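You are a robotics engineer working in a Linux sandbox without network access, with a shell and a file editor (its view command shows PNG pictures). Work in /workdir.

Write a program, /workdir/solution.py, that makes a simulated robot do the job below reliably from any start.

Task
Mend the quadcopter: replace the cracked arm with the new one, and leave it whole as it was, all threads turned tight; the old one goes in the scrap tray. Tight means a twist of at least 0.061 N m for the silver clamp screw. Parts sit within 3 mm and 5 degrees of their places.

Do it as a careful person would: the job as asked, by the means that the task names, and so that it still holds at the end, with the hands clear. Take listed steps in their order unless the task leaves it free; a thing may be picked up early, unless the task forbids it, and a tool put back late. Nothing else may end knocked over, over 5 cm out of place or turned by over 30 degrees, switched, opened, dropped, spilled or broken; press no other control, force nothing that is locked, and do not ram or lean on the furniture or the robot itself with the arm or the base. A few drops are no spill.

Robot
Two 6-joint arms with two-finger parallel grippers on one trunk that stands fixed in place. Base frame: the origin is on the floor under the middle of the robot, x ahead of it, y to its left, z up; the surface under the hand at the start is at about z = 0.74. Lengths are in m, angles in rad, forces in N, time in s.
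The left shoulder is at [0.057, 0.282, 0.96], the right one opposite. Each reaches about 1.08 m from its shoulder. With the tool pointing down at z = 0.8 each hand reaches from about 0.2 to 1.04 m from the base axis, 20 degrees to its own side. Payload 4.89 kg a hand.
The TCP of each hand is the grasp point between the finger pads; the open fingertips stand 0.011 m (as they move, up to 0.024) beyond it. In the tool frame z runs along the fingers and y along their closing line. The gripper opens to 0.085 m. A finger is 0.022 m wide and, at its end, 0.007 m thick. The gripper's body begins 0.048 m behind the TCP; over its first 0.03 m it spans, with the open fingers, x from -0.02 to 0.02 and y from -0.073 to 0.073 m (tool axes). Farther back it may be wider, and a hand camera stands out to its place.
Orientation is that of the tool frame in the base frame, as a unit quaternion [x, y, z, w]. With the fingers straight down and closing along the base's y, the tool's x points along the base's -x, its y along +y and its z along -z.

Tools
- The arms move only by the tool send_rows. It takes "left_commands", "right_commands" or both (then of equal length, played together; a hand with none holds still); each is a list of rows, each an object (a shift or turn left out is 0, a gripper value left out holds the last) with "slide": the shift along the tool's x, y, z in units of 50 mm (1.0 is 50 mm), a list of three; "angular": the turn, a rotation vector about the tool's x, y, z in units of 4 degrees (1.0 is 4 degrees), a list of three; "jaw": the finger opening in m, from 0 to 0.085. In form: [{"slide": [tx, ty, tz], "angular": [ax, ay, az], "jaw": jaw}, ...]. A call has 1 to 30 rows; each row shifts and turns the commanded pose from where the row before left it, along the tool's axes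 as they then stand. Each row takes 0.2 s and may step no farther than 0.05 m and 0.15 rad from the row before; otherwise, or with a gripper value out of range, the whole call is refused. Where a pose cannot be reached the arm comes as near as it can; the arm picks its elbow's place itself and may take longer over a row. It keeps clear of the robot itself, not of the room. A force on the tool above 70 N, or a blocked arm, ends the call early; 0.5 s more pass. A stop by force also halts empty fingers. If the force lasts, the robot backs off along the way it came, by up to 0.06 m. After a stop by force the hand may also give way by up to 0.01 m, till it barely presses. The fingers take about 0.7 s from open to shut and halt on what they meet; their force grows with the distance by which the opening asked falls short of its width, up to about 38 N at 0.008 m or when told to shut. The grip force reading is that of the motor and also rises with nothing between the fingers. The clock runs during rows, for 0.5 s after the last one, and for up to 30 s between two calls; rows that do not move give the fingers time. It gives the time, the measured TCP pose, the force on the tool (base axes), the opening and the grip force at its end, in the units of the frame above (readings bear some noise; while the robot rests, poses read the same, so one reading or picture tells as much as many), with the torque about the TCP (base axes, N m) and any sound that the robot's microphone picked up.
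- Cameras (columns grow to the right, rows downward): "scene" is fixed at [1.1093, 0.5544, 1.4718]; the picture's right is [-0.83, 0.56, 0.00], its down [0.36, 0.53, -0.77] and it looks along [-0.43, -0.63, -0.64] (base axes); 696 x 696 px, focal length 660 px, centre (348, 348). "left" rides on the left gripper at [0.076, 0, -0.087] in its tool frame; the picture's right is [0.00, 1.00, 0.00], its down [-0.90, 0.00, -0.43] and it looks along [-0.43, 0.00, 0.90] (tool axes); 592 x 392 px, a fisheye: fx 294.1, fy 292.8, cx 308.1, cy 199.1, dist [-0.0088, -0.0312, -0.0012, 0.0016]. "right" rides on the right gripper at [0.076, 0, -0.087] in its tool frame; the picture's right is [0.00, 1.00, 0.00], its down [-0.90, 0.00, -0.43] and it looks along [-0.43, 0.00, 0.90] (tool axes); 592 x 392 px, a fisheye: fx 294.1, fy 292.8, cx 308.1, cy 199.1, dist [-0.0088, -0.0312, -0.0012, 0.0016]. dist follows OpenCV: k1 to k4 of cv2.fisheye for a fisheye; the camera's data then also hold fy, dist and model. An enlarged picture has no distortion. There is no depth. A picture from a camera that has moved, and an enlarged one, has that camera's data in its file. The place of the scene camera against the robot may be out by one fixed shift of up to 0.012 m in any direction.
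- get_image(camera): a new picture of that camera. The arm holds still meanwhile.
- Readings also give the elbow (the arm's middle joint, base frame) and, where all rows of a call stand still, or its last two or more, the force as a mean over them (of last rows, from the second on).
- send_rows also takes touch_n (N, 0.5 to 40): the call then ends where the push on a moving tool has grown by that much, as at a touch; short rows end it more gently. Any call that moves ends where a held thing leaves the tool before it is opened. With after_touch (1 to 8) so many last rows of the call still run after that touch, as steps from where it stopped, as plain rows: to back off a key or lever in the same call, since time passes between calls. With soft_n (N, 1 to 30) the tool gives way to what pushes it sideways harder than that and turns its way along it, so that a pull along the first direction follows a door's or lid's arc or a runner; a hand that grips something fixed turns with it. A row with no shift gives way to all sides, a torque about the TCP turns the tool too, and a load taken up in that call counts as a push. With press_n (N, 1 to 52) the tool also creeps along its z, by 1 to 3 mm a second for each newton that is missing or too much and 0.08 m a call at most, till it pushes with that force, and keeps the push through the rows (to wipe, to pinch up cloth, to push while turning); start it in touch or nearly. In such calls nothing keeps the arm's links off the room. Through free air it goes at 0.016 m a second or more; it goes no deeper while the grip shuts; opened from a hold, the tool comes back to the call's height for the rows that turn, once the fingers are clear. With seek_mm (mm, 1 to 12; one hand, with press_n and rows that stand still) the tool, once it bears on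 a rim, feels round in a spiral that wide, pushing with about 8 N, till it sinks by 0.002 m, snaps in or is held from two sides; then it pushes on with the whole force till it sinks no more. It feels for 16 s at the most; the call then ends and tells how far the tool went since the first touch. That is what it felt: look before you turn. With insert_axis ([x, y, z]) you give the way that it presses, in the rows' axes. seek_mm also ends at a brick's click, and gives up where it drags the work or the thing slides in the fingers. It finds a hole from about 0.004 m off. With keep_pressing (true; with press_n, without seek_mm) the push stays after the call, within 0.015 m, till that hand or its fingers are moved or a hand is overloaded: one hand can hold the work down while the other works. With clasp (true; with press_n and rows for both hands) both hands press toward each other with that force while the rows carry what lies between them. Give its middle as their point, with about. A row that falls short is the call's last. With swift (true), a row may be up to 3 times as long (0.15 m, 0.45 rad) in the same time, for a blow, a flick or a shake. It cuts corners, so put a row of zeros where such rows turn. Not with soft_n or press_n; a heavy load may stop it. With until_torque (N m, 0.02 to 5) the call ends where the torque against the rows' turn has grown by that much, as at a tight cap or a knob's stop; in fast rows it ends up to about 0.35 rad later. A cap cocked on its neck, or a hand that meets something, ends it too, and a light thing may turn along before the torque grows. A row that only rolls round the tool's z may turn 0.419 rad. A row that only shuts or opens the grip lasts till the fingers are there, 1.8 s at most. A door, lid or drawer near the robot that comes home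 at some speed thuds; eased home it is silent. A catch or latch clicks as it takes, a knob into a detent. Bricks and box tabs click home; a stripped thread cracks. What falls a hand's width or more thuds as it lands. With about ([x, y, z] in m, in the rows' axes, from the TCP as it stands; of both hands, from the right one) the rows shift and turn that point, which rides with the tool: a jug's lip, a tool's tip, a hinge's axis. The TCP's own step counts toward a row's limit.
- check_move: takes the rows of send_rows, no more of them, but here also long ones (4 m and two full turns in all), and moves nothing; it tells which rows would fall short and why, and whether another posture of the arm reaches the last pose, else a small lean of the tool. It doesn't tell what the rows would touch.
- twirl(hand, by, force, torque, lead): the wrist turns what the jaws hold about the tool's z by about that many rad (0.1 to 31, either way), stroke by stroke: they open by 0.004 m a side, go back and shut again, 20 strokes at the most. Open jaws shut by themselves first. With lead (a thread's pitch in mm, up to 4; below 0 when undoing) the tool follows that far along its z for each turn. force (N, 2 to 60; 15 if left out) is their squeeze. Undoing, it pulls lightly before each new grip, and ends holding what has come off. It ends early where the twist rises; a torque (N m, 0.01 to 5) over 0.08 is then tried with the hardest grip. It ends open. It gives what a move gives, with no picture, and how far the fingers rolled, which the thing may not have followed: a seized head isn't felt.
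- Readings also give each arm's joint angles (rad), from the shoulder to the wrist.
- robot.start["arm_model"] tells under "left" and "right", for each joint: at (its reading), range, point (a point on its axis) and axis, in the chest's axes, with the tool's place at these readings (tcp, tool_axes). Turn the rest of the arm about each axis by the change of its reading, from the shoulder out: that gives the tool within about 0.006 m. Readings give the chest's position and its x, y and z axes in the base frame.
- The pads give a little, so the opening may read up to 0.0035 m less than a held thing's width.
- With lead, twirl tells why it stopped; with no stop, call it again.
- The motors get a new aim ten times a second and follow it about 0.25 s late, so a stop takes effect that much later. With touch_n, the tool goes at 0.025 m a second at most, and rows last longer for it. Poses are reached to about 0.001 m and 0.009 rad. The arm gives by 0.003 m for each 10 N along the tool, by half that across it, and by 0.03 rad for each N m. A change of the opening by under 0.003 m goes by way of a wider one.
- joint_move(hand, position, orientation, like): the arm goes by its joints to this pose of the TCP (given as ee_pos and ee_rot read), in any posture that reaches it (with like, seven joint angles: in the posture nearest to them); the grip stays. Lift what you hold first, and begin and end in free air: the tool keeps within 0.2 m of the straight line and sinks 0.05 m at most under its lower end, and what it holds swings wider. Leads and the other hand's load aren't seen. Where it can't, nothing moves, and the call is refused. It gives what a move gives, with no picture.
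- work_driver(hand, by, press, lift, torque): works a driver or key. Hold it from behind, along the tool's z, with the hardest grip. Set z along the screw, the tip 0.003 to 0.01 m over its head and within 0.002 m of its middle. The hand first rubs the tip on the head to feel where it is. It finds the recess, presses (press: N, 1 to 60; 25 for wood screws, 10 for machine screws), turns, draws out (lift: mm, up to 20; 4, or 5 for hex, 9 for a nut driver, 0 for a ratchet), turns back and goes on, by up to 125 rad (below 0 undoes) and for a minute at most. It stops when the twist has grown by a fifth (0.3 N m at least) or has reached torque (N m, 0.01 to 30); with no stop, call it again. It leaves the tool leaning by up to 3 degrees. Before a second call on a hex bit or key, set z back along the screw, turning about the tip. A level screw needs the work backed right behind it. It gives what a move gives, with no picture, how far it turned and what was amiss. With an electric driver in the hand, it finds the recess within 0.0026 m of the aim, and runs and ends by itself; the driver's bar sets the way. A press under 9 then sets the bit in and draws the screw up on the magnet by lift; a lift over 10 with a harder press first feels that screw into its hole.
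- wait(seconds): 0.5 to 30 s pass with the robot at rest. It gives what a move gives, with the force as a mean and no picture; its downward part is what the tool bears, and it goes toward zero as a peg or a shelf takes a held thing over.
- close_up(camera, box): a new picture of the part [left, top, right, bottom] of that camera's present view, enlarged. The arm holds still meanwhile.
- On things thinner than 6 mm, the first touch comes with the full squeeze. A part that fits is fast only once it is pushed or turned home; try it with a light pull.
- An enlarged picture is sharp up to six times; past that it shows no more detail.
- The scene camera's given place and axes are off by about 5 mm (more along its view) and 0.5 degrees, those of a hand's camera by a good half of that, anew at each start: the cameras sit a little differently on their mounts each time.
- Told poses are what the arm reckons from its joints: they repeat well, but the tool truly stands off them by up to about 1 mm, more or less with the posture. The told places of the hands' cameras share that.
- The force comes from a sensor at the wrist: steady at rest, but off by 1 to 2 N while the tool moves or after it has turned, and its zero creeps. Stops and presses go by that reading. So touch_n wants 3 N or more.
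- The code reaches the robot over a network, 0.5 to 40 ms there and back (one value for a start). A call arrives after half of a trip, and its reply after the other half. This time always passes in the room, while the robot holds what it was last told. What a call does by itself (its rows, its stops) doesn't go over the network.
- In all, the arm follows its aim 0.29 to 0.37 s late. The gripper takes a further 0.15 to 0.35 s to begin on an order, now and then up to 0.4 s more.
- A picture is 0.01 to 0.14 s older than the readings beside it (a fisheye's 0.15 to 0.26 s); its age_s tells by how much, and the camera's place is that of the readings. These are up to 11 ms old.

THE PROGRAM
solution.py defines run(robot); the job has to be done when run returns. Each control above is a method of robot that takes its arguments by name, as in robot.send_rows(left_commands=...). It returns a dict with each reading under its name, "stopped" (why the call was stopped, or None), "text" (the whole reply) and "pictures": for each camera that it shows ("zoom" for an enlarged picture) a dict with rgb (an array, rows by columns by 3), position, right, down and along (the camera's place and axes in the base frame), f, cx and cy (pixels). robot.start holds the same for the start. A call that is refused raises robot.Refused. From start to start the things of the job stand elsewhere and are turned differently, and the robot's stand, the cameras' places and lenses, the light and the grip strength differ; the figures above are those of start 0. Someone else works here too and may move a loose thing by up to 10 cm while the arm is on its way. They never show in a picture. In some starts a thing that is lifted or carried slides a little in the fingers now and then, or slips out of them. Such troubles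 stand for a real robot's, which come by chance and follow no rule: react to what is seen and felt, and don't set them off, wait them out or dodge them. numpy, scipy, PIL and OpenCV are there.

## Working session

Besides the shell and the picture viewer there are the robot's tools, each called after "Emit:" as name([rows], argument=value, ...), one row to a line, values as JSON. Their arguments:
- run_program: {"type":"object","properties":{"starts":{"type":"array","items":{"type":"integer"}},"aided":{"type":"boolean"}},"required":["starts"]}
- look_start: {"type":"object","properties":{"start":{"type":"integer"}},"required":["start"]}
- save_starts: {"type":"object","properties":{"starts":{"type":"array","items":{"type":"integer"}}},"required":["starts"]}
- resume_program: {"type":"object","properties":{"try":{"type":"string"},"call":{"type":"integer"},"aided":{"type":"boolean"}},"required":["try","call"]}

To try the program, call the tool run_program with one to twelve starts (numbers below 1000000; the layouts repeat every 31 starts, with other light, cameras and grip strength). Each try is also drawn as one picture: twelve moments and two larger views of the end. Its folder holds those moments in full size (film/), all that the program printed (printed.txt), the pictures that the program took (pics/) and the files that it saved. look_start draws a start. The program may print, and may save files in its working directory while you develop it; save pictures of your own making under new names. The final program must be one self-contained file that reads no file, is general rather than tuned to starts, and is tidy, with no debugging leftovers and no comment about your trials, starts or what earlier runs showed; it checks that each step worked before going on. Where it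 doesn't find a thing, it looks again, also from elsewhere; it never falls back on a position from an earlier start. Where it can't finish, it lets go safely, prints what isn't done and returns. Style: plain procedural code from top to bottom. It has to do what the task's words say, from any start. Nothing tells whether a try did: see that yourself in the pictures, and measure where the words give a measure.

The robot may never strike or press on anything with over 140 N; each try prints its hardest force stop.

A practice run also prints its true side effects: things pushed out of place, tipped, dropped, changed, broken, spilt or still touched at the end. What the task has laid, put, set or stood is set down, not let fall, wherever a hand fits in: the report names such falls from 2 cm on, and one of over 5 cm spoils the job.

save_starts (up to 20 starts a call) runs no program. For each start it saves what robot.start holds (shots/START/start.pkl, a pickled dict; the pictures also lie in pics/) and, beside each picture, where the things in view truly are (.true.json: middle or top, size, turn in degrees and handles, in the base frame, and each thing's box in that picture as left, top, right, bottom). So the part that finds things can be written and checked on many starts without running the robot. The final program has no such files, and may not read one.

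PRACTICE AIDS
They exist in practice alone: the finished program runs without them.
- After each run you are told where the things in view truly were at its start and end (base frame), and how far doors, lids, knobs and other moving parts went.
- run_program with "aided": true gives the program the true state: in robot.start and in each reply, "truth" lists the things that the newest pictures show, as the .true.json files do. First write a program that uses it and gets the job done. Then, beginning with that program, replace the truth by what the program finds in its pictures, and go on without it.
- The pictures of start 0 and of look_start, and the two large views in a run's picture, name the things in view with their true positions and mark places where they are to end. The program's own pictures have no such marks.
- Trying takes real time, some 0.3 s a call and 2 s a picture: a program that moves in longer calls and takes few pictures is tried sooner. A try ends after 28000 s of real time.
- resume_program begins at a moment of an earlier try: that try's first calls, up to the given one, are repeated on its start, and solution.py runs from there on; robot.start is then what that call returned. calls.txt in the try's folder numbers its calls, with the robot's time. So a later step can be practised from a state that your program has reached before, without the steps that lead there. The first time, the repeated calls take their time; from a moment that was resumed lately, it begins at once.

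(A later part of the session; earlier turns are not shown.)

View /workdir/dev/t.png

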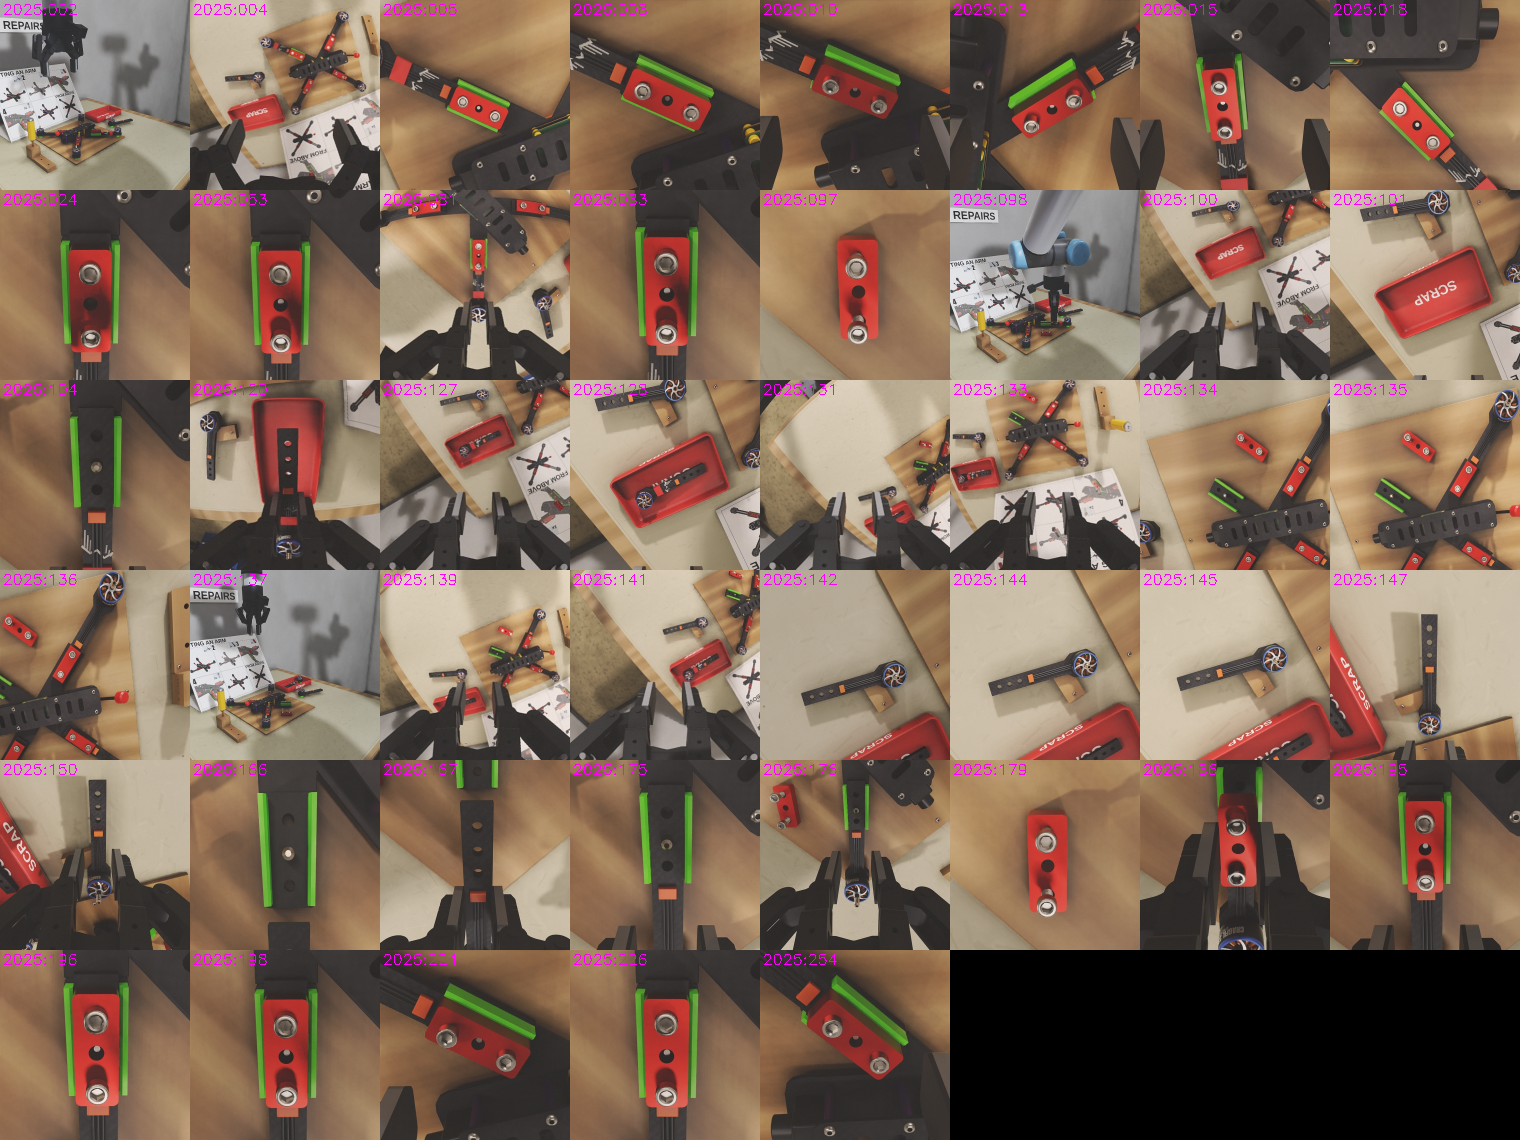

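Emit:
run_program(starts=[2036,2037,2038,2039,2040,2041,2042,2043,2044,2045,2046,2047])

```text
start 2036: the program ran to its end; ended at 471 s after 215 calls; force stops 0; side effects: none; picture: runs/042_start2036/film.png
truly, at the start (base frame, m): new arm middle [0.687, -0.065, 0.761], turned 78.0 degrees; red arm clamp middle [0.859, 0.09, 0.769], turned 180.0 degrees; silver clamp screw middle [0.872, 0.09, 0.766], turned -135.0 degrees; silver clamp screw middle [0.846, 0.09, 0.766], turned -135.0 degrees; cracked arm middle [0.818, 0.09, 0.772], turned 180.0 degrees; scrap tray top [0.778, -0.162, 0.744], turned -145.0 degrees; scrap tray middle [0.778, -0.162, 0.755], turned -145.0 degrees
truly, at the end (base frame, m): new arm middle [0.819, 0.09, 0.772], turned 179.0 degrees; red arm clamp middle [0.859, 0.089, 0.769], turned -180.0 degrees; silver clamp screw middle [0.872, 0.089, 0.766], turned 3.0 degrees; silver clamp screw middle [0.846, 0.089, 0.766], turned -1.0 degrees; cracked arm middle [0.778, -0.163, 0.765], turned 35.0 degrees; scrap tray top [0.778, -0.162, 0.744], turned -145.0 degrees; long-range quadcopter middle [0.928, 0.089, 0.778], turned -135.0 degrees; yellow hex driver middle [1.081, 0.227, 0.815], turned -135.0 degrees; scrap tray middle [0.778, -0.162, 0.755], turned -145.0 degrees; leaflet middle [1.131, -0.097, 0.873], turned -137.0 degrees
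The new arm is fitted, both screws are tight and the cracked arm lies in the tray.

start 2037: the program ran to its end; ended at 456 s after 210 calls; force stops 0; side effects: none; picture: runs/042_start2037/film.png
truly, at the start (base frame, m): new arm middle [0.583, -0.125, 0.761], turned 95.0 degrees; red arm clamp middle [0.644, 0.071, 0.769], turned -135.0 degrees; silver clamp screw middle [0.653, 0.08, 0.766], turned -90.0 degrees; silver clamp screw middle [0.635, 0.062, 0.766], turned -90.0 degrees; cracked arm middle [0.615, 0.042, 0.772], turned -135.0 degrees; scrap tray top [0.758, -0.134, 0.744], turned -101.0 degrees; yellow hex driver middle [0.703, 0.325, 0.815], turned -90.0 degrees; long-range quadcopter middle [0.693, 0.12, 0.778], turned -90.0 degrees; scrap tray middle [0.758, -0.134, 0.755], turned -101.0 degrees; leaflet middle [0.958, 0.11, 0.873], turned -88.0 degrees
truly, at the end (base frame, m): new arm middle [0.616, 0.042, 0.772], turned -135.0 degrees; red arm clamp middle [0.645, 0.07, 0.769], turned -135.0 degrees; silver clamp screw middle [0.654, 0.08, 0.766], turned 56.0 degrees; silver clamp screw middle [0.636, 0.061, 0.766], turned 63.0 degrees; cracked arm middle [0.758, -0.13, 0.765], turned -101.0 degrees; scrap tray top [0.758, -0.134, 0.744], turned -101.0 degrees; long-range quadcopter middle [0.693, 0.12, 0.778], turned -90.0 degrees; yellow hex driver middle [0.703, 0.325, 0.815], turned -90.0 degrees; scrap tray middle [0.758, -0.134, 0.755], turned -101.0 degrees; leaflet middle [0.958, 0.11, 0.873], turned -88.0 degrees
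The new arm is fitted, both screws are tight and the cracked arm lies in the tray.

start 2038: the program ran to its end; ended at 485 s after 216 calls; force stops 0; side effects: none; picture: runs/042_start2038/film.png
truly, at the start (base frame, m): new arm middle [0.635, -0.044, 0.761], turned -82.0 degrees; red arm clamp middle [0.859, 0.09, 0.769], turned 180.0 degrees; silver clamp screw middle [0.872, 0.09, 0.766], turned -135.0 degrees; silver clamp screw middle [0.846, 0.09, 0.766], turned -135.0 degrees; cracked arm middle [0.818, 0.09, 0.772], turned 180.0 degrees; scrap tray top [0.774, -0.173, 0.744], turned -120.0 degrees; scrap tray middle [0.774, -0.173, 0.755], turned -120.0 degrees
truly, at the end (base frame, m): new arm middle [0.819, 0.092, 0.772], turned 179.0 degrees; red arm clamp middle [0.86, 0.091, 0.769], turned 179.0 degrees; silver clamp screw middle [0.873, 0.091, 0.766], turned 0.0 degrees; silver clamp screw middle [0.847, 0.091, 0.766], turned 20.0 degrees; cracked arm middle [0.775, -0.171, 0.765], turned -120.0 degrees; scrap tray top [0.774, -0.173, 0.744], turned -120.0 degrees; long-range quadcopter middle [0.929, 0.09, 0.778], turned -136.0 degrees; yellow hex driver middle [1.081, 0.227, 0.815], turned -135.0 degrees; scrap tray middle [0.774, -0.173, 0.755], turned -120.0 degrees; leaflet middle [1.109, -0.116, 0.873], turned -136.0 degrees
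The new arm is fitted, both screws are tight and the cracked arm lies in the tray.

start 2039: the program ran to its end; ended at 469 s after 213 calls; force stops 0; side effects: none; picture: runs/042_start2039/film.png
truly, at the start (base frame, m): new arm middle [0.67, -0.133, 0.761], turned 43.0 degrees; red arm clamp middle [0.824, 0.054, 0.769], turned 180.0 degrees; silver clamp screw middle [0.837, 0.054, 0.766], turned -135.0 degrees; silver clamp screw middle [0.811, 0.054, 0.766], turned -135.0 degrees; cracked arm middle [0.783, 0.054, 0.772], turned 180.0 degrees; scrap tray top [0.765, -0.205, 0.744], turned -134.0 degrees; scrap tray middle [0.765, -0.205, 0.755], turned -134.0 degrees
truly, at the end (base frame, m): new arm middle [0.784, 0.055, 0.772], turned 179.0 degrees; red arm clamp middle [0.825, 0.054, 0.769], turned 179.0 degrees; silver clamp screw middle [0.838, 0.054, 0.766], turned 1.0 degrees; silver clamp screw middle [0.812, 0.054, 0.766], turned -3.0 degrees; cracked arm middle [0.766, -0.207, 0.765], turned 46.0 degrees; scrap tray top [0.765, -0.205, 0.744], turned -134.0 degrees; long-range quadcopter middle [0.894, 0.054, 0.778], turned -135.0 degrees; yellow hex driver middle [1.045, 0.192, 0.815], turned -135.0 degrees; scrap tray middle [0.765, -0.205, 0.755], turned -134.0 degrees; leaflet middle [1.051, -0.171, 0.873], turned -137.0 degrees
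The new arm is fitted, both screws are tight and the cracked arm lies in the tray.

start 2040: the program ran to its end; ended at 554 s after 269 calls; force stops 0; side effects: none; picture: runs/042_start2040/film.png
truly, at the start (base frame, m): new arm middle [0.621, -0.086, 0.766], turned 164.0 degrees; red arm clamp middle [0.789, 0.019, 0.769], turned 180.0 degrees; silver clamp screw middle [0.802, 0.019, 0.766], turned -135.0 degrees; silver clamp screw middle [0.776, 0.019, 0.766], turned -135.0 degrees; cracked arm middle [0.748, 0.019, 0.772], turned 180.0 degrees; scrap tray top [0.694, -0.225, 0.744], turned -143.0 degrees; scrap tray middle [0.694, -0.225, 0.755], turned -143.0 degrees; leaflet middle [0.967, -0.269, 0.873], turned -135.0 degrees; yellow hex driver middle [1.01, 0.157, 0.815], turned -135.0 degrees; long-range quadcopter middle [0.858, 0.019, 0.778], turned -135.0 degrees
truly, at the end (base frame, m): new arm middle [0.748, 0.02, 0.772], turned 180.0 degrees; red arm clamp middle [0.789, 0.02, 0.769], turned 180.0 degrees; silver clamp screw middle [0.802, 0.02, 0.766], turned 8.0 degrees; silver clamp screw middle [0.776, 0.02, 0.766], turned -17.0 degrees; cracked arm middle [0.694, -0.225, 0.765], turned 37.0 degrees; scrap tray top [0.694, -0.225, 0.744], turned -143.0 degrees; long-range quadcopter middle [0.858, 0.019, 0.778], turned -136.0 degrees; yellow hex driver middle [1.01, 0.157, 0.815], turned -135.0 degrees; scrap tray middle [0.694, -0.225, 0.755], turned -143.0 degrees; leaflet middle [0.967, -0.269, 0.873], turned -135.0 degrees
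The new arm is fitted, both screws are tight and the cracked arm lies in the tray.

start 2041: the program ran to its end; ended at 471 s after 214 calls; force stops 0; side effects: none; picture: runs/042_start2041/film.png
truly, at the start (base frame, m): new arm middle [0.78, 0.005, 0.766], turned -63.0 degrees; red arm clamp middle [0.895, 0.125, 0.769], turned 180.0 degrees; silver clamp screw middle [0.908, 0.125, 0.766], turned -135.0 degrees; silver clamp screw middle [0.882, 0.125, 0.766], turned -135.0 degrees; cracked arm middle [0.854, 0.125, 0.772], turned 180.0 degrees; scrap tray top [0.844, -0.123, 0.744], turned -135.0 degrees; scrap tray middle [0.844, -0.123, 0.755], turned -135.0 degrees
truly, at the end (base frame, m): new arm middle [0.854, 0.126, 0.772], turned 179.0 degrees; red arm clamp middle [0.895, 0.125, 0.769], turned 179.0 degrees; silver clamp screw middle [0.908, 0.125, 0.766], turned 3.0 degrees; silver clamp screw middle [0.882, 0.125, 0.766], turned -2.0 degrees; cracked arm middle [0.843, -0.126, 0.765], turned 45.0 degrees; scrap tray top [0.844, -0.123, 0.744], turned -135.0 degrees; long-range quadcopter middle [0.964, 0.125, 0.778], turned -135.0 degrees; yellow hex driver middle [1.116, 0.263, 0.815], turned -135.0 degrees; scrap tray middle [0.844, -0.123, 0.755], turned -135.0 degrees; leaflet middle [1.15, -0.059, 0.873], turned -133.0 degrees
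The new arm is fitted, both screws are tight and the cracked arm lies in the tray.

start 2042: the program ran to its end; ended at 463 s after 211 calls; force stops 0; side effects: none; picture: runs/042_start2042/film.png
truly, at the start (base frame, m): new arm middle [0.736, -0.011, 0.766], turned -177.0 degrees; red arm clamp middle [0.895, 0.125, 0.769], turned 180.0 degrees; silver clamp screw middle [0.908, 0.125, 0.766], turned -135.0 degrees; silver clamp screw middle [0.882, 0.125, 0.766], turned -135.0 degrees; cracked arm middle [0.854, 0.125, 0.772], turned 180.0 degrees; scrap tray top [0.818, -0.162, 0.744], turned -135.0 degrees; scrap tray middle [0.818, -0.162, 0.755], turned -135.0 degrees
truly, at the end (base frame, m): new arm middle [0.854, 0.125, 0.772], turned 180.0 degrees; red arm clamp middle [0.895, 0.124, 0.769], turned 180.0 degrees; silver clamp screw middle [0.908, 0.125, 0.766], turned 25.0 degrees; silver clamp screw middle [0.882, 0.125, 0.766], turned 26.0 degrees; cracked arm middle [0.813, -0.167, 0.765], turned 46.0 degrees; scrap tray top [0.818, -0.162, 0.744], turned -135.0 degrees; long-range quadcopter middle [0.964, 0.125, 0.778], turned -135.0 degrees; yellow hex driver middle [1.116, 0.263, 0.815], turned -135.0 degrees; leaflet middle [1.16, -0.043, 0.873], turned -134.0 degrees; scrap tray middle [0.818, -0.162, 0.755], turned -135.0 degrees
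The new arm is fitted, both screws are tight and the cracked arm lies in the tray.

start 2043: the program ran to its end; ended at 488 s after 216 calls; force stops 0; side effects: none; picture: runs/042_start2043/film.png
truly, at the start (base frame, m): new arm middle [0.703, 0.002, 0.761], turned -1.0 degrees; red arm clamp middle [0.859, 0.09, 0.769], turned 180.0 degrees; silver clamp screw middle [0.872, 0.09, 0.766], turned -135.0 degrees; silver clamp screw middle [0.846, 0.09, 0.766], turned -135.0 degrees; cracked arm middle [0.818, 0.09, 0.772], turned 180.0 degrees; scrap tray top [0.796, -0.154, 0.744], turned -142.0 degrees; scrap tray middle [0.796, -0.154, 0.755], turned -142.0 degrees
truly, at the end (base frame, m): new arm middle [0.818, 0.088, 0.772], turned -179.0 degrees; red arm clamp middle [0.859, 0.088, 0.769], turned -179.0 degrees; silver clamp screw middle [0.872, 0.089, 0.766], turned 23.0 degrees; silver clamp screw middle [0.846, 0.088, 0.766], turned 15.0 degrees; cracked arm middle [0.792, -0.159, 0.765], turned 38.0 degrees; scrap tray top [0.796, -0.154, 0.744], turned -142.0 degrees; long-range quadcopter middle [0.928, 0.089, 0.778], turned -134.0 degrees; yellow hex driver middle [1.081, 0.227, 0.815], turned -135.0 degrees; scrap tray middle [0.796, -0.154, 0.755], turned -142.0 degrees; leaflet middle [1.064, -0.14, 0.873], turned -134.0 degrees
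The new arm is fitted, both screws are tight and the cracked arm lies in the tray.

start 2044: the program ran to its end; ended at 503 s after 240 calls; force stops 0; side effects: none; picture: runs/042_start2044/film.png
truly, at the start (base frame, m): new arm middle [0.57, -0.118, 0.761], turned -7.0 degrees; red arm clamp middle [0.789, 0.019, 0.769], turned 180.0 degrees; silver clamp screw middle [0.802, 0.019, 0.766], turned -135.0 degrees; silver clamp screw middle [0.776, 0.019, 0.766], turned -135.0 degrees; cracked arm middle [0.748, 0.019, 0.772], turned 180.0 degrees; scrap tray top [0.731, -0.22, 0.744], turned -132.0 degrees; scrap tray middle [0.731, -0.22, 0.755], turned -132.0 degrees; leaflet middle [1.041, -0.177, 0.873], turned -133.0 degrees; long-range quadcopter middle [0.858, 0.019, 0.778], turned -135.0 degrees
truly, at the end (base frame, m): new arm middle [0.748, 0.02, 0.772], turned 179.0 degrees; red arm clamp middle [0.788, 0.019, 0.769], turned 179.0 degrees; silver clamp screw middle [0.802, 0.019, 0.766], turned -2.0 degrees; silver clamp screw middle [0.776, 0.02, 0.766], turned 10.0 degrees; cracked arm middle [0.736, -0.227, 0.756], turned 44.0 degrees; scrap tray top [0.731, -0.22, 0.744], turned -132.0 degrees; long-range quadcopter middle [0.858, 0.019, 0.778], turned -136.0 degrees; yellow hex driver middle [1.01, 0.157, 0.815], turned -135.0 degrees; scrap tray middle [0.731, -0.22, 0.755], turned -132.0 degrees; leaflet middle [1.041, -0.177, 0.873], turned -133.0 degrees
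The new arm is fitted, both screws are tight and the cracked arm lies in the tray.

start 2045: the program ran to its end; ended at 479 s after 222 calls; force stops 0; side effects: none; picture: runs/042_start2045/film.png
truly, at the start (base frame, m): new arm middle [0.685, -0.014, 0.761], turned 71.0 degrees; red arm clamp middle [0.859, 0.09, 0.769], turned 180.0 degrees; silver clamp screw middle [0.872, 0.09, 0.766], turned -135.0 degrees; silver clamp screw middle [0.846, 0.09, 0.766], turned -135.0 degrees; cracked arm middle [0.818, 0.09, 0.772], turned 180.0 degrees; scrap tray top [0.757, -0.17, 0.744], turned -128.0 degrees; scrap tray middle [0.757, -0.17, 0.755], turned -128.0 degrees
truly, at the end (base frame, m): new arm middle [0.818, 0.09, 0.772], turned -180.0 degrees; red arm clamp middle [0.859, 0.09, 0.769], turned 180.0 degrees; silver clamp screw middle [0.872, 0.09, 0.766], turned 39.0 degrees; silver clamp screw middle [0.846, 0.09, 0.766], turned 10.0 degrees; cracked arm middle [0.758, -0.169, 0.765], turned 52.0 degrees; scrap tray top [0.757, -0.17, 0.744], turned -128.0 degrees; long-range quadcopter middle [0.928, 0.09, 0.778], turned -135.0 degrees; yellow hex driver middle [1.081, 0.227, 0.815], turned -135.0 degrees; scrap tray middle [0.757, -0.17, 0.755], turned -128.0 degrees; leaflet middle [1.093, -0.134, 0.873], turned -136.0 degrees
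The new arm is fitted, both screws are tight and the cracked arm lies in the tray.

start 2046: the program ran to its end; ended at 498 s after 234 calls; force stops 0; side effects: none; picture: runs/042_start2046/film.png
truly, at the start (base frame, m): new arm middle [0.625, 0.044, 0.761], turned -56.0 degrees; red arm clamp middle [0.824, 0.054, 0.769], turned 180.0 degrees; silver clamp screw middle [0.837, 0.054, 0.766], turned -135.0 degrees; silver clamp screw middle [0.811, 0.054, 0.766], turned -135.0 degrees; cracked arm middle [0.783, 0.054, 0.772], turned 180.0 degrees; scrap tray top [0.725, -0.176, 0.744], turned -160.0 degrees; scrap tray middle [0.725, -0.176, 0.755], turned -160.0 degrees; long-range quadcopter middle [0.893, 0.054, 0.778], turned -135.0 degrees
truly, at the end (base frame, m): new arm middle [0.783, 0.055, 0.772], turned 179.0 degrees; red arm clamp middle [0.824, 0.054, 0.769], turned 179.0 degrees; silver clamp screw middle [0.837, 0.054, 0.766], turned -2.0 degrees; silver clamp screw middle [0.811, 0.054, 0.766], turned 17.0 degrees; cracked arm middle [0.716, -0.179, 0.765], turned 20.0 degrees; scrap tray top [0.725, -0.176, 0.744], turned -160.0 degrees; long-range quadcopter middle [0.893, 0.054, 0.778], turned -135.0 degrees; yellow hex driver middle [1.045, 0.192, 0.815], turned -135.0 degrees; scrap tray middle [0.725, -0.176, 0.755], turned -160.0 degrees; leaflet middle [1.068, -0.144, 0.873], turned -134.0 degrees
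The new arm is fitted, both screws are tight and the cracked arm lies in the tray.

start 2047: the program ran to its end; ended at 476 s after 209 calls; force stops 0; side effects: none; picture: runs/042_start2047/film.png
truly, at the start (base frame, m): new arm middle [0.668, -0.058, 0.761], turned 40.0 degrees; red arm clamp middle [0.859, 0.09, 0.769], turned 180.0 degrees; silver clamp screw middle [0.872, 0.09, 0.766], turned -135.0 degrees; silver clamp screw middle [0.846, 0.09, 0.766], turned -135.0 degrees; cracked arm middle [0.818, 0.09, 0.772], turned 180.0 degrees; scrap tray top [0.805, -0.21, 0.744], turned 163.0 degrees; scrap tray middle [0.805, -0.21, 0.755], turned 163.0 degrees
truly, at the end (base frame, m): new arm middle [0.818, 0.09, 0.772], turned 180.0 degrees; red arm clamp middle [0.859, 0.09, 0.769], turned 180.0 degrees; silver clamp screw middle [0.872, 0.09, 0.766], turned -1.0 degrees; silver clamp screw middle [0.846, 0.09, 0.766], turned 4.0 degrees; cracked arm middle [0.796, -0.208, 0.765], turned -16.0 degrees; scrap tray top [0.805, -0.21, 0.744], turned 163.0 degrees; long-range quadcopter middle [0.928, 0.09, 0.778], turned -135.0 degrees; yellow hex driver middle [1.081, 0.227, 0.815], turned -135.0 degrees; leaflet middle [1.142, -0.074, 0.873], turned -135.0 degrees; scrap tray middle [0.805, -0.21, 0.755], turned 163.0 degrees
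The new arm is fitted, both screws are tight and the cracked arm lies in the tray.
```

```bash
cd /workdir; ls dev src; cat dev/build.sh
```

```text
dev:
audit.py
base.py
build.sh
coarse.pkl
drops.py
ed.py
ev.sh
exp1.py
exp10.py
exp11.py
exp12.py
exp2.py
exp3.py
exp4.py
exp5.py
exp6.py
exp7.py
exp8.py
exp9.py
fallback_017.py
final_026.py
final_035.py
final_041.py
g10.py
g5.py
g6.pkl
g6.py
g7.py
g8.py
g9.py
glare.py
glare2.pkl
glare2.py
glare3.py
glare4.py
hook.py
moved.py
ov0.png
ov1.png
ov2.png
ov3.png
ov4.png
ov5.png
overview.py
pulls.py
pulls2.py
q.py
rep.py
scz.py
sheet.py
show.py
t.png
t1.png
t2.png
t3.py
t4.py
t_cl.py
t_col.py
t_dim.py
t_drop.py
t_fit.py
t_fp.py
t_inh.py
t_lay.py
t_lean.py
t_loc.py
t_loc2.py
t_map.py
t_or.py
t_rail.py
t_ref.py
t_scene.py
t_side.py
t_top.py
t_tr.py
t_way.py
tile.py
tp.py
tp2.py
tq.py
u.py
v0.py

src:
a_vision.py
b_motion.py
c_job.py
final.py
#!/bin/sh
cd /workdir; cat src/a_vision.py src/b_motion.py src/c_job.py > src/final.py
if [ "$1" = final ]; then cp src/final.py solution.py; else cat src/final.py dev/hook.py > solution.py; fi
python -m pyflakes src/final.py 2>/dev/null; python -c "import ast;ast.parse(open('solution.py').read())"; wc -l src/final.py; awk 'length>120' src/final.py
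```

```bash
cd /workdir && for s in 2040 2044 2045 2046; do python dev/sheet.py 042_start$s:13:61; cp dev/t.png dev/s_$s.png; done; cat dev/sheet.py
```

```text
import sys,glob,cv2,numpy as np
ims=[]
for a in sys.argv[1:]:
    run,i,j=a.split(':')
    for f in sorted(glob.glob(f'runs/{run}/pics/*.png'))[int(i):int(j)]:
        im=cv2.imread(f); h,w=im.shape[:2]; im=cv2.resize(im[:,(w-h)//2:(w+h)//2],(190,190),interpolation=cv2.INTER_AREA)
        cv2.putText(im,run[9:]+':'+f.split('/')[-1][:3],(2,14),0,0.5,(255,0,255),1); ims.append(im)
while len(ims)%8: ims.append(ims[0]*0)
cv2.imwrite('dev/t.png',np.vstack([np.hstack(ims[i:i+8]) for i in range(0,len(ims),8)]))
```

View /workdir/dev/s_2040.png

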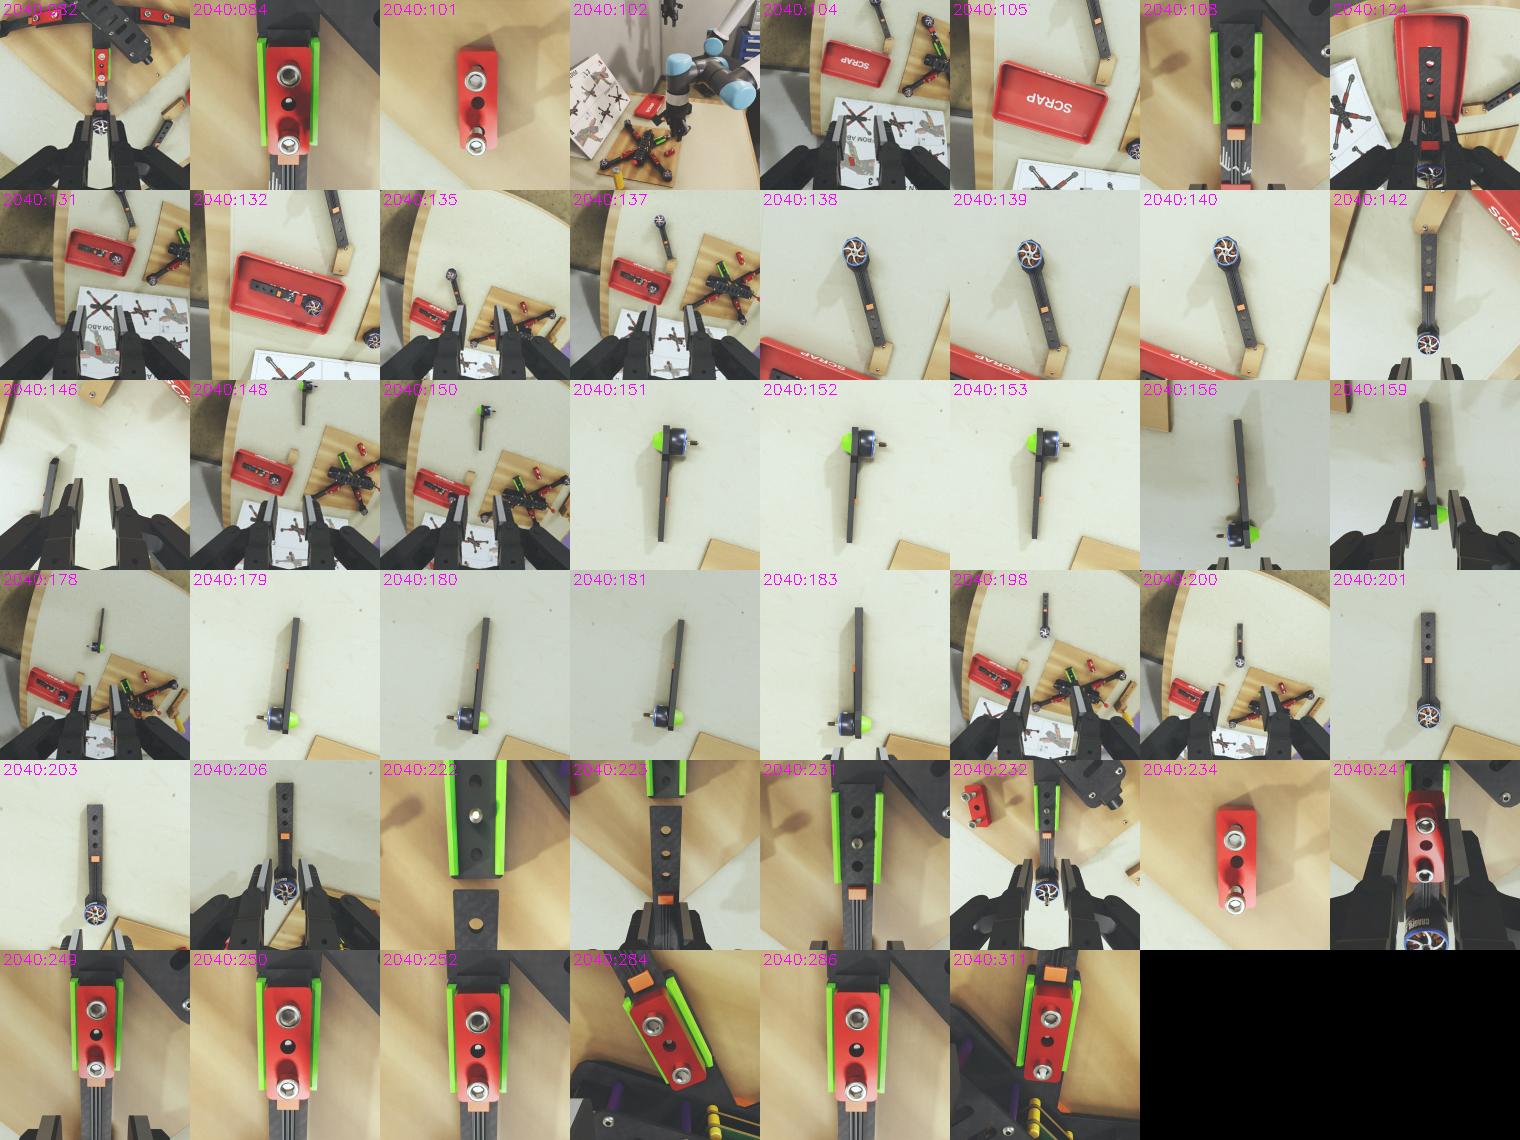

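View /workdir/dev/s_2044.png

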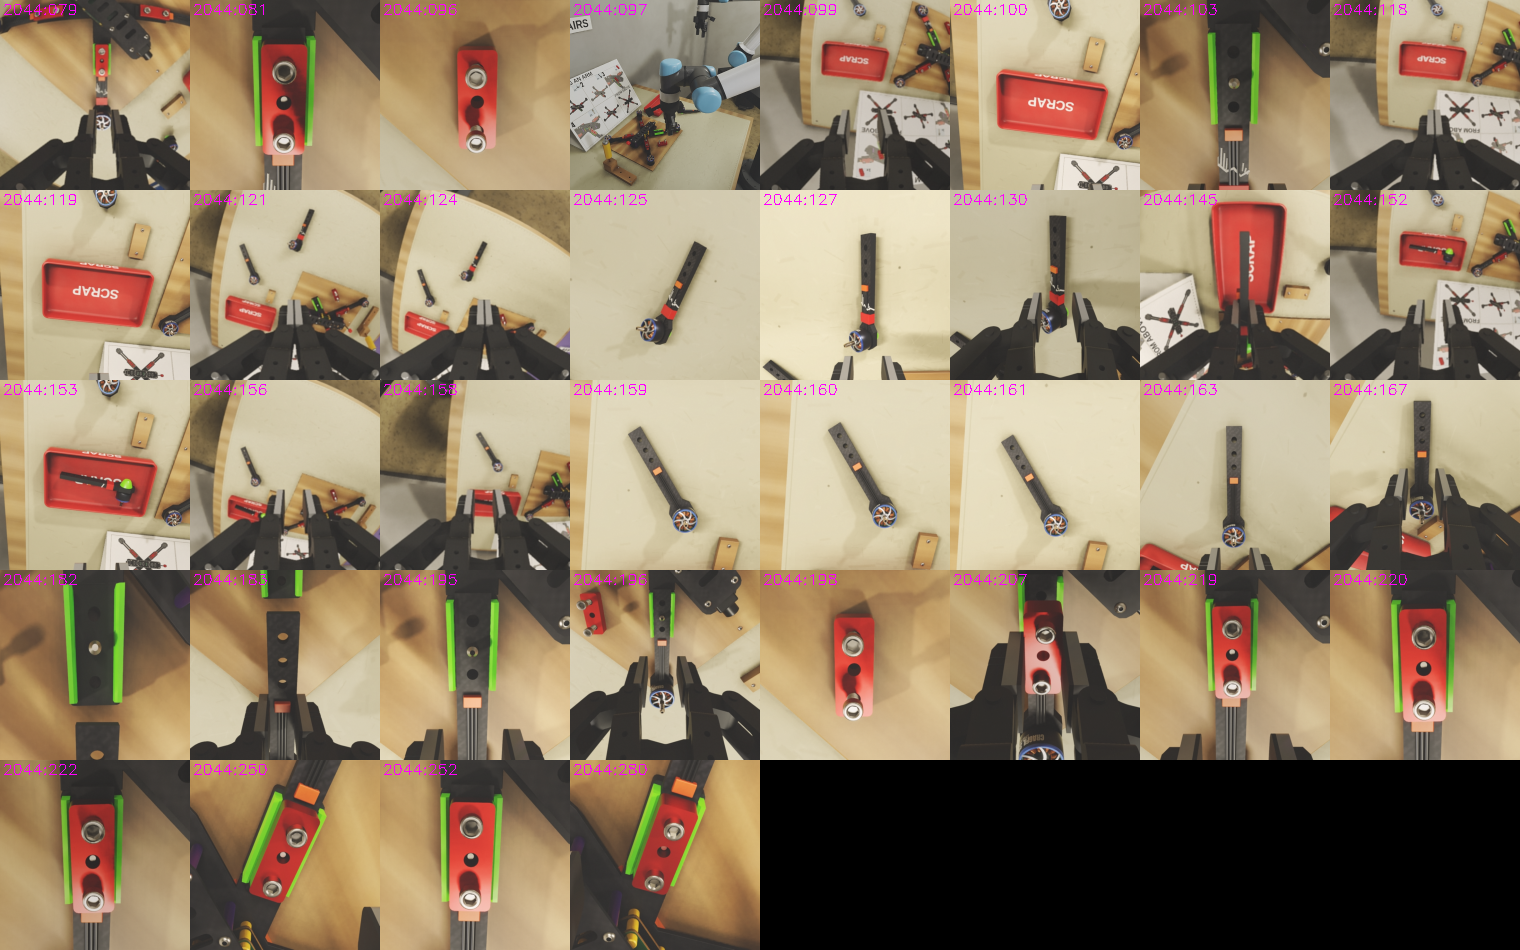

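View /workdir/dev/s_2046.png

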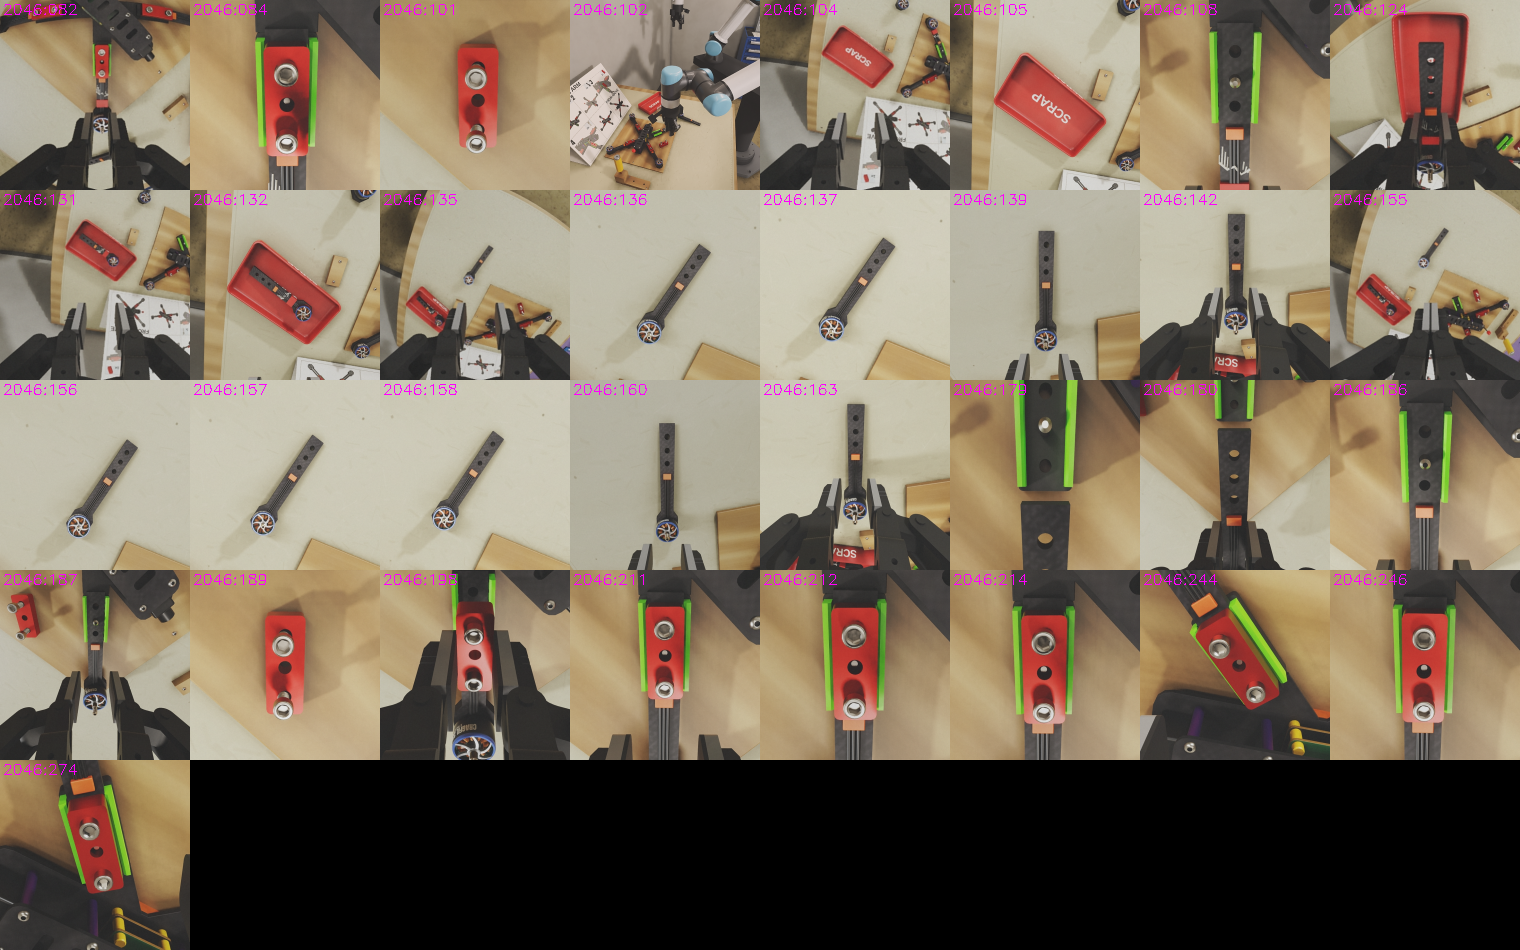

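View /workdir/dev/s_2045.png

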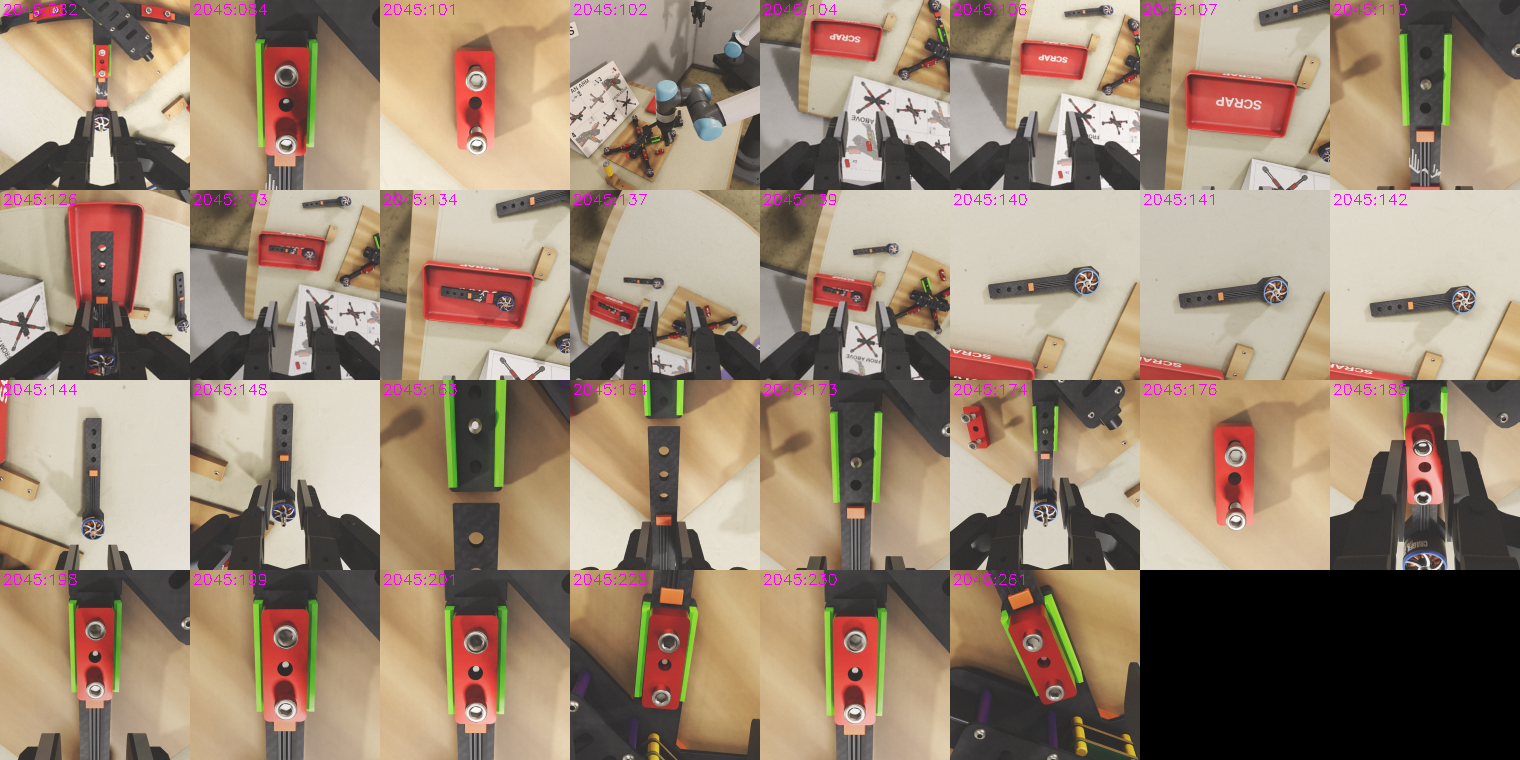

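```bash
cd /workdir && grep -l "work_driver\|driver" dev/*.py; echo; cat dev/hook.py | head -80; echo ------; cat dev/exp12.py | head -120
```

```text
dev/exp12.py



# ================= development hook (not part of the final program)
import pickle as _pk, sys as _sys, traceback as _tb
_S={'n':0,'truth':None,'k':0}
def _log(*a):
    with open('log.txt','a') as f: print(*a,file=f)
def _f(v,d=1): return '['+' '.join(f'{x:.{d}f}' for x in np.ravel(v))+']'
def _where():
    out=[];fr=_sys._getframe(2)
    while fr:
        n=fr.f_code.co_name
        if n=='run': break
        if n[0] not in '_<' and n not in('send','move'): out.append(n)
        fr=fr.f_back
    return '/'.join(out[::-1][-3:])
def _true(t):
    T=shift(*t['centre'])@turn(z=np.radians(t['yaw'])); n=t['name']
    if 'clamp' in n: return T@shift(0,0,-0.0055)
    if 'quad' in n: return T@turn(z=-np.pi/4)@shift(0.069,0,-0.014)
    if 'arm' in n: return T@turn(y=-np.radians(t['tilt']))@shift(-0.041,0,-0.008)
    return T@shift(0,0,-0.015)
class _Robot:
    def __init__(s,r): s.r=r; s.start=r.start; s.Refused=r.Refused
    def __getattr__(s,name):
        def _call(**k):
            r=getattr(s.r,name)(**k); _S['n']+=1; h='right' if 'right_commands' in k else 'left'
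            if 'left_ee_pos' in r:
                extra=[l[:75] for l in r['text'].split('\n') if not l.startswith(('left','right','chest','clock'))]
                _log(_S['n'],_where(),'t',r['clock'],'p',_f(np.array(r[h+'_ee_pos'])*1e3),'F',_f(r[h+'_ft_force']),'Tz',r[h+'_ft_torque'][2],'w',round(r[h+'_width']*1e3,1),'g',r[h+'_finger_force'],'j6',r[h+'_joint angles'][-1],{a:round(b,3) for a,b in k.items() if 'comm' not in a} or '',extra or '')
            else:
                for c,p in r['pictures'].items():
                    p['id']=_S['n']; p['truth']=r.get('truth'); p['where']=_where()
                    q={a:b for a,b in p.items() if a!='rgb'}; _pk.dump(q,open(f"k{_S['n']:03d}.pkl",'wb')); cv2.imwrite(f"k{_S['n']:03d}.png",p['rgb'][:,:,::-1])
                tr=' '.join(f"{t['name'][:3]}{_f(np.array(t['centre'])*1e3,0)}/{t['yaw']:.0f}/{t['tilt']}" for t in r.get('truth') or [] if 'centre' in t and any(n in t['name'] for n in ('clamp','arm','quad','tray')))
                _log(_S['n'],_where(),'PIC',k['camera'],'TRUTH' if tr else '',tr)
            return r
        return _call
_fit0=fit
def _fit(picture,shape,guess,*a,**k):
    pose,share=_fit0(picture,shape,guess,*a,**k)
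    name=next((n for n,v in globals().items() if v is shape),next((('ARM' if not w.angle else f'ARM{np.degrees(w.angle):.0f}') for n,v in WAYS.items() for w in v if w.shape is shape),'mixed' if len(shape)>40 else 'head'))
    d=between(guess,pose); s=f"   fit {name} share {share:.2f} moved {_f(d[:3,3]*1e3)} {_f(np.degrees(rotvec(d)))} at {_f(pose[:3,3]*1e3)}"
    want={'TRAY':'tray','CLAMP':'red arm clamp','ARM':' arm','ARM_ROOT':' arm'}.get(name,' arm' if name.startswith('ARM') else 'quadcopter')
    ts=[_true(t) for t in picture.get('truth') or [] if 'centre' in t and t['name'].endswith(want)]
    if ts:
        d=between(min(ts,key=lambda T:distance(T,pose)),pose); s+=f" ERR {_f(d[:3,3]*1e3)} {_f(np.degrees(rotvec(d)))}"
    _log(s); _S['k']+=1
    with open('fits.pkl','ab') as f: _pk.dump(dict(id=picture.get('id'),name=name,shape=shape,guess=guess,pose=pose,share=share,a=a,k=k,where=picture.get('where')),f)
    return pose,share
fit=_fit
_search0=search
def _search(picture,look,*a,**k):
    T=_search0(picture,look,*a,**k); name=next((f'{n}{np.degrees(w.angle):.0f}' for n,v in WAYS.items() for i,w in enumerate(v) if w.look is look),'?')
    if T is not None and likeness(picture,look,T)>0.15: _log('   search',name,None if T is None else f"{_f(T[:3,3]*1e3,0)} yaw {np.degrees(np.arctan2(T[1,0],T[0,0])):.0f} like {likeness(picture,look,T):.2f}")
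    return T
search=_search
def _spy(name):
    f0=globals()[name]
    def _w(bot,*a,**k):
        r=f0(bot,*a,**k)
        s=f"{_f(r[:3,3]*1e3)} {_f(np.degrees(rotvec(r)))}" if isinstance(r,np.ndarray) and r.shape==(4,4) else r
        _log('   =>',name,s,f"mount {_f(bot.mount[:3,3]*1e3)} {_f(np.degrees(rotvec(bot.mount)),2)} seat {_f(bot.seat[:3,3]*1e3)}" if name in('calibrate_camera','feel_height') else '')
        if name=='feel_height': _pk.dump(dict(mount=bot.mount,seat=bot.seat),open('cal.pkl','wb'))
        return r
    globals()[name]=_w
for _n in ('calibrate_camera','feel_height','lifts_freely','feels_tight','head_is_down','in_hand','lower_onto_pin','is_seated','tray_is_at','pick_arm'):
    if _n in globals(): _spy(_n)
_run0=run
def run(robot):
    _run0(_Robot(robot))
------

def run(robot):
    bot = SimpleNamespace(robot=robot, now=robot.start, hand="left", mount=np.eye(4), table=0.74, seat=None, near=None, filled_tray=None, jolts=0)
    def truth(name,cams=('left','scene')):
        for c in cams:
            t=[t for t in robot.get_image(camera=c)['truth'] if name in t['name']]
            if t: return t
        return []
    yaws=lambda:[t['yaw'] for t in truth('screw')]
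    said=lambda:[l[:260] for l in bot.now['text'].split('\n') if not l.startswith(('left','right','chest','clock'))]
    set_jaw(bot,0.06); snap(bot)
    bot.seat=_true(truth('red arm clamp')[0])
    calibrate_camera(bot); feel_height(bot); print('yaws',yaws())
    survey(bot,DRIVER); d=truth('driver')[0]
    grip=shift(*d['centre'][:2],0.85)@turn(z=np.radians(d['yaw']))
    grip=min((grip@turn(z=k*np.pi/3) for k in range(6)),key=lambda g:abs(wrist_roll(bot,g)))
    move(bot,raised(grip,0.09),jaw=0.05); arrive(bot,raised(grip,0.07)); lower(bot,grip); set_jaw(bot,0.0)
    print('handle',reading(bot,'width'),reading(bot,'finger_force'))
    rise(bot,0.12,step=0.005); print(truth('driver'),hand_pose(bot)[:3,3])
    for x in SCREWS:
        d=truth('driver')[0]; tip=between(hand_pose(bot),shift(*d['centre'][:2],d['foot_top_z'][0]))[:3,3]; print('tip',tip,d['tilt'])
        over=rolled_to(bot,bot.seat@shift(x*MM,0,HEAD_TOP+0.005),0)@shift(*-tip)
        move(bot,at_height(over,hand_pose(bot)[2,3]),step=0.02); print('touch',lower(bot,over)); snap(bot); zoom(bot,bot.seat,CLAMP)
        y0=yaws(); bot.now=robot.work_driver(hand='left',by=1.0,press=6,lift=5,torque=0.03); print(x,y0,yaws(),said())
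        def twist():
            T=[]
            for _ in range(3): bot.now=robot.wait(seconds=0.5); T.append(reading(bot,'ft_torque')[2])
            return np.mean(T)
        pick=int(np.argmax(np.abs(np.subtract(y0,yaws()))))
        for name,step,n in (('out',0.15,7),('in',-0.09,16)):
            out=[]
            for k in range(n):
                send(bot,roll_rows(step,0.05)); t0=reading(bot,'ft_torque')[2]; out.append(f'{yaws()[pick]:.0f}:{t0:.2f}/{twist():.3f}')
            print(name,' '.join(out))
        send(bot,roll_rows(0.1,0.05)); rise(bot,0.04,step=0.004)
```

```bash
cd /workdir && sed -e "s/survey(bot,DRIVER); d=/survey(bot,carry(bot.seat,np.array([-0.222,-0.137,0]))); d=/" -e "s/(('out',0.15,7),('in',-0.09,16))/(('in',-0.06,14),)/" dev/exp12.py > dev/exp13.py && cat src/final.py dev/hook.py dev/exp13.py > solution.py && tail -3 runs/041_start2025/calls.txt runs/042_start2040/calls.txt 2>/dev/null || (tail -n 2 runs/041_start2025/calls.txt; tail -n 2 runs/042_start2040/calls.txt)
```

```text
217 475.7 s close_up
218 477.7 s send_rows
268 552.3 s close_up
269 554.2 s send_rows
```

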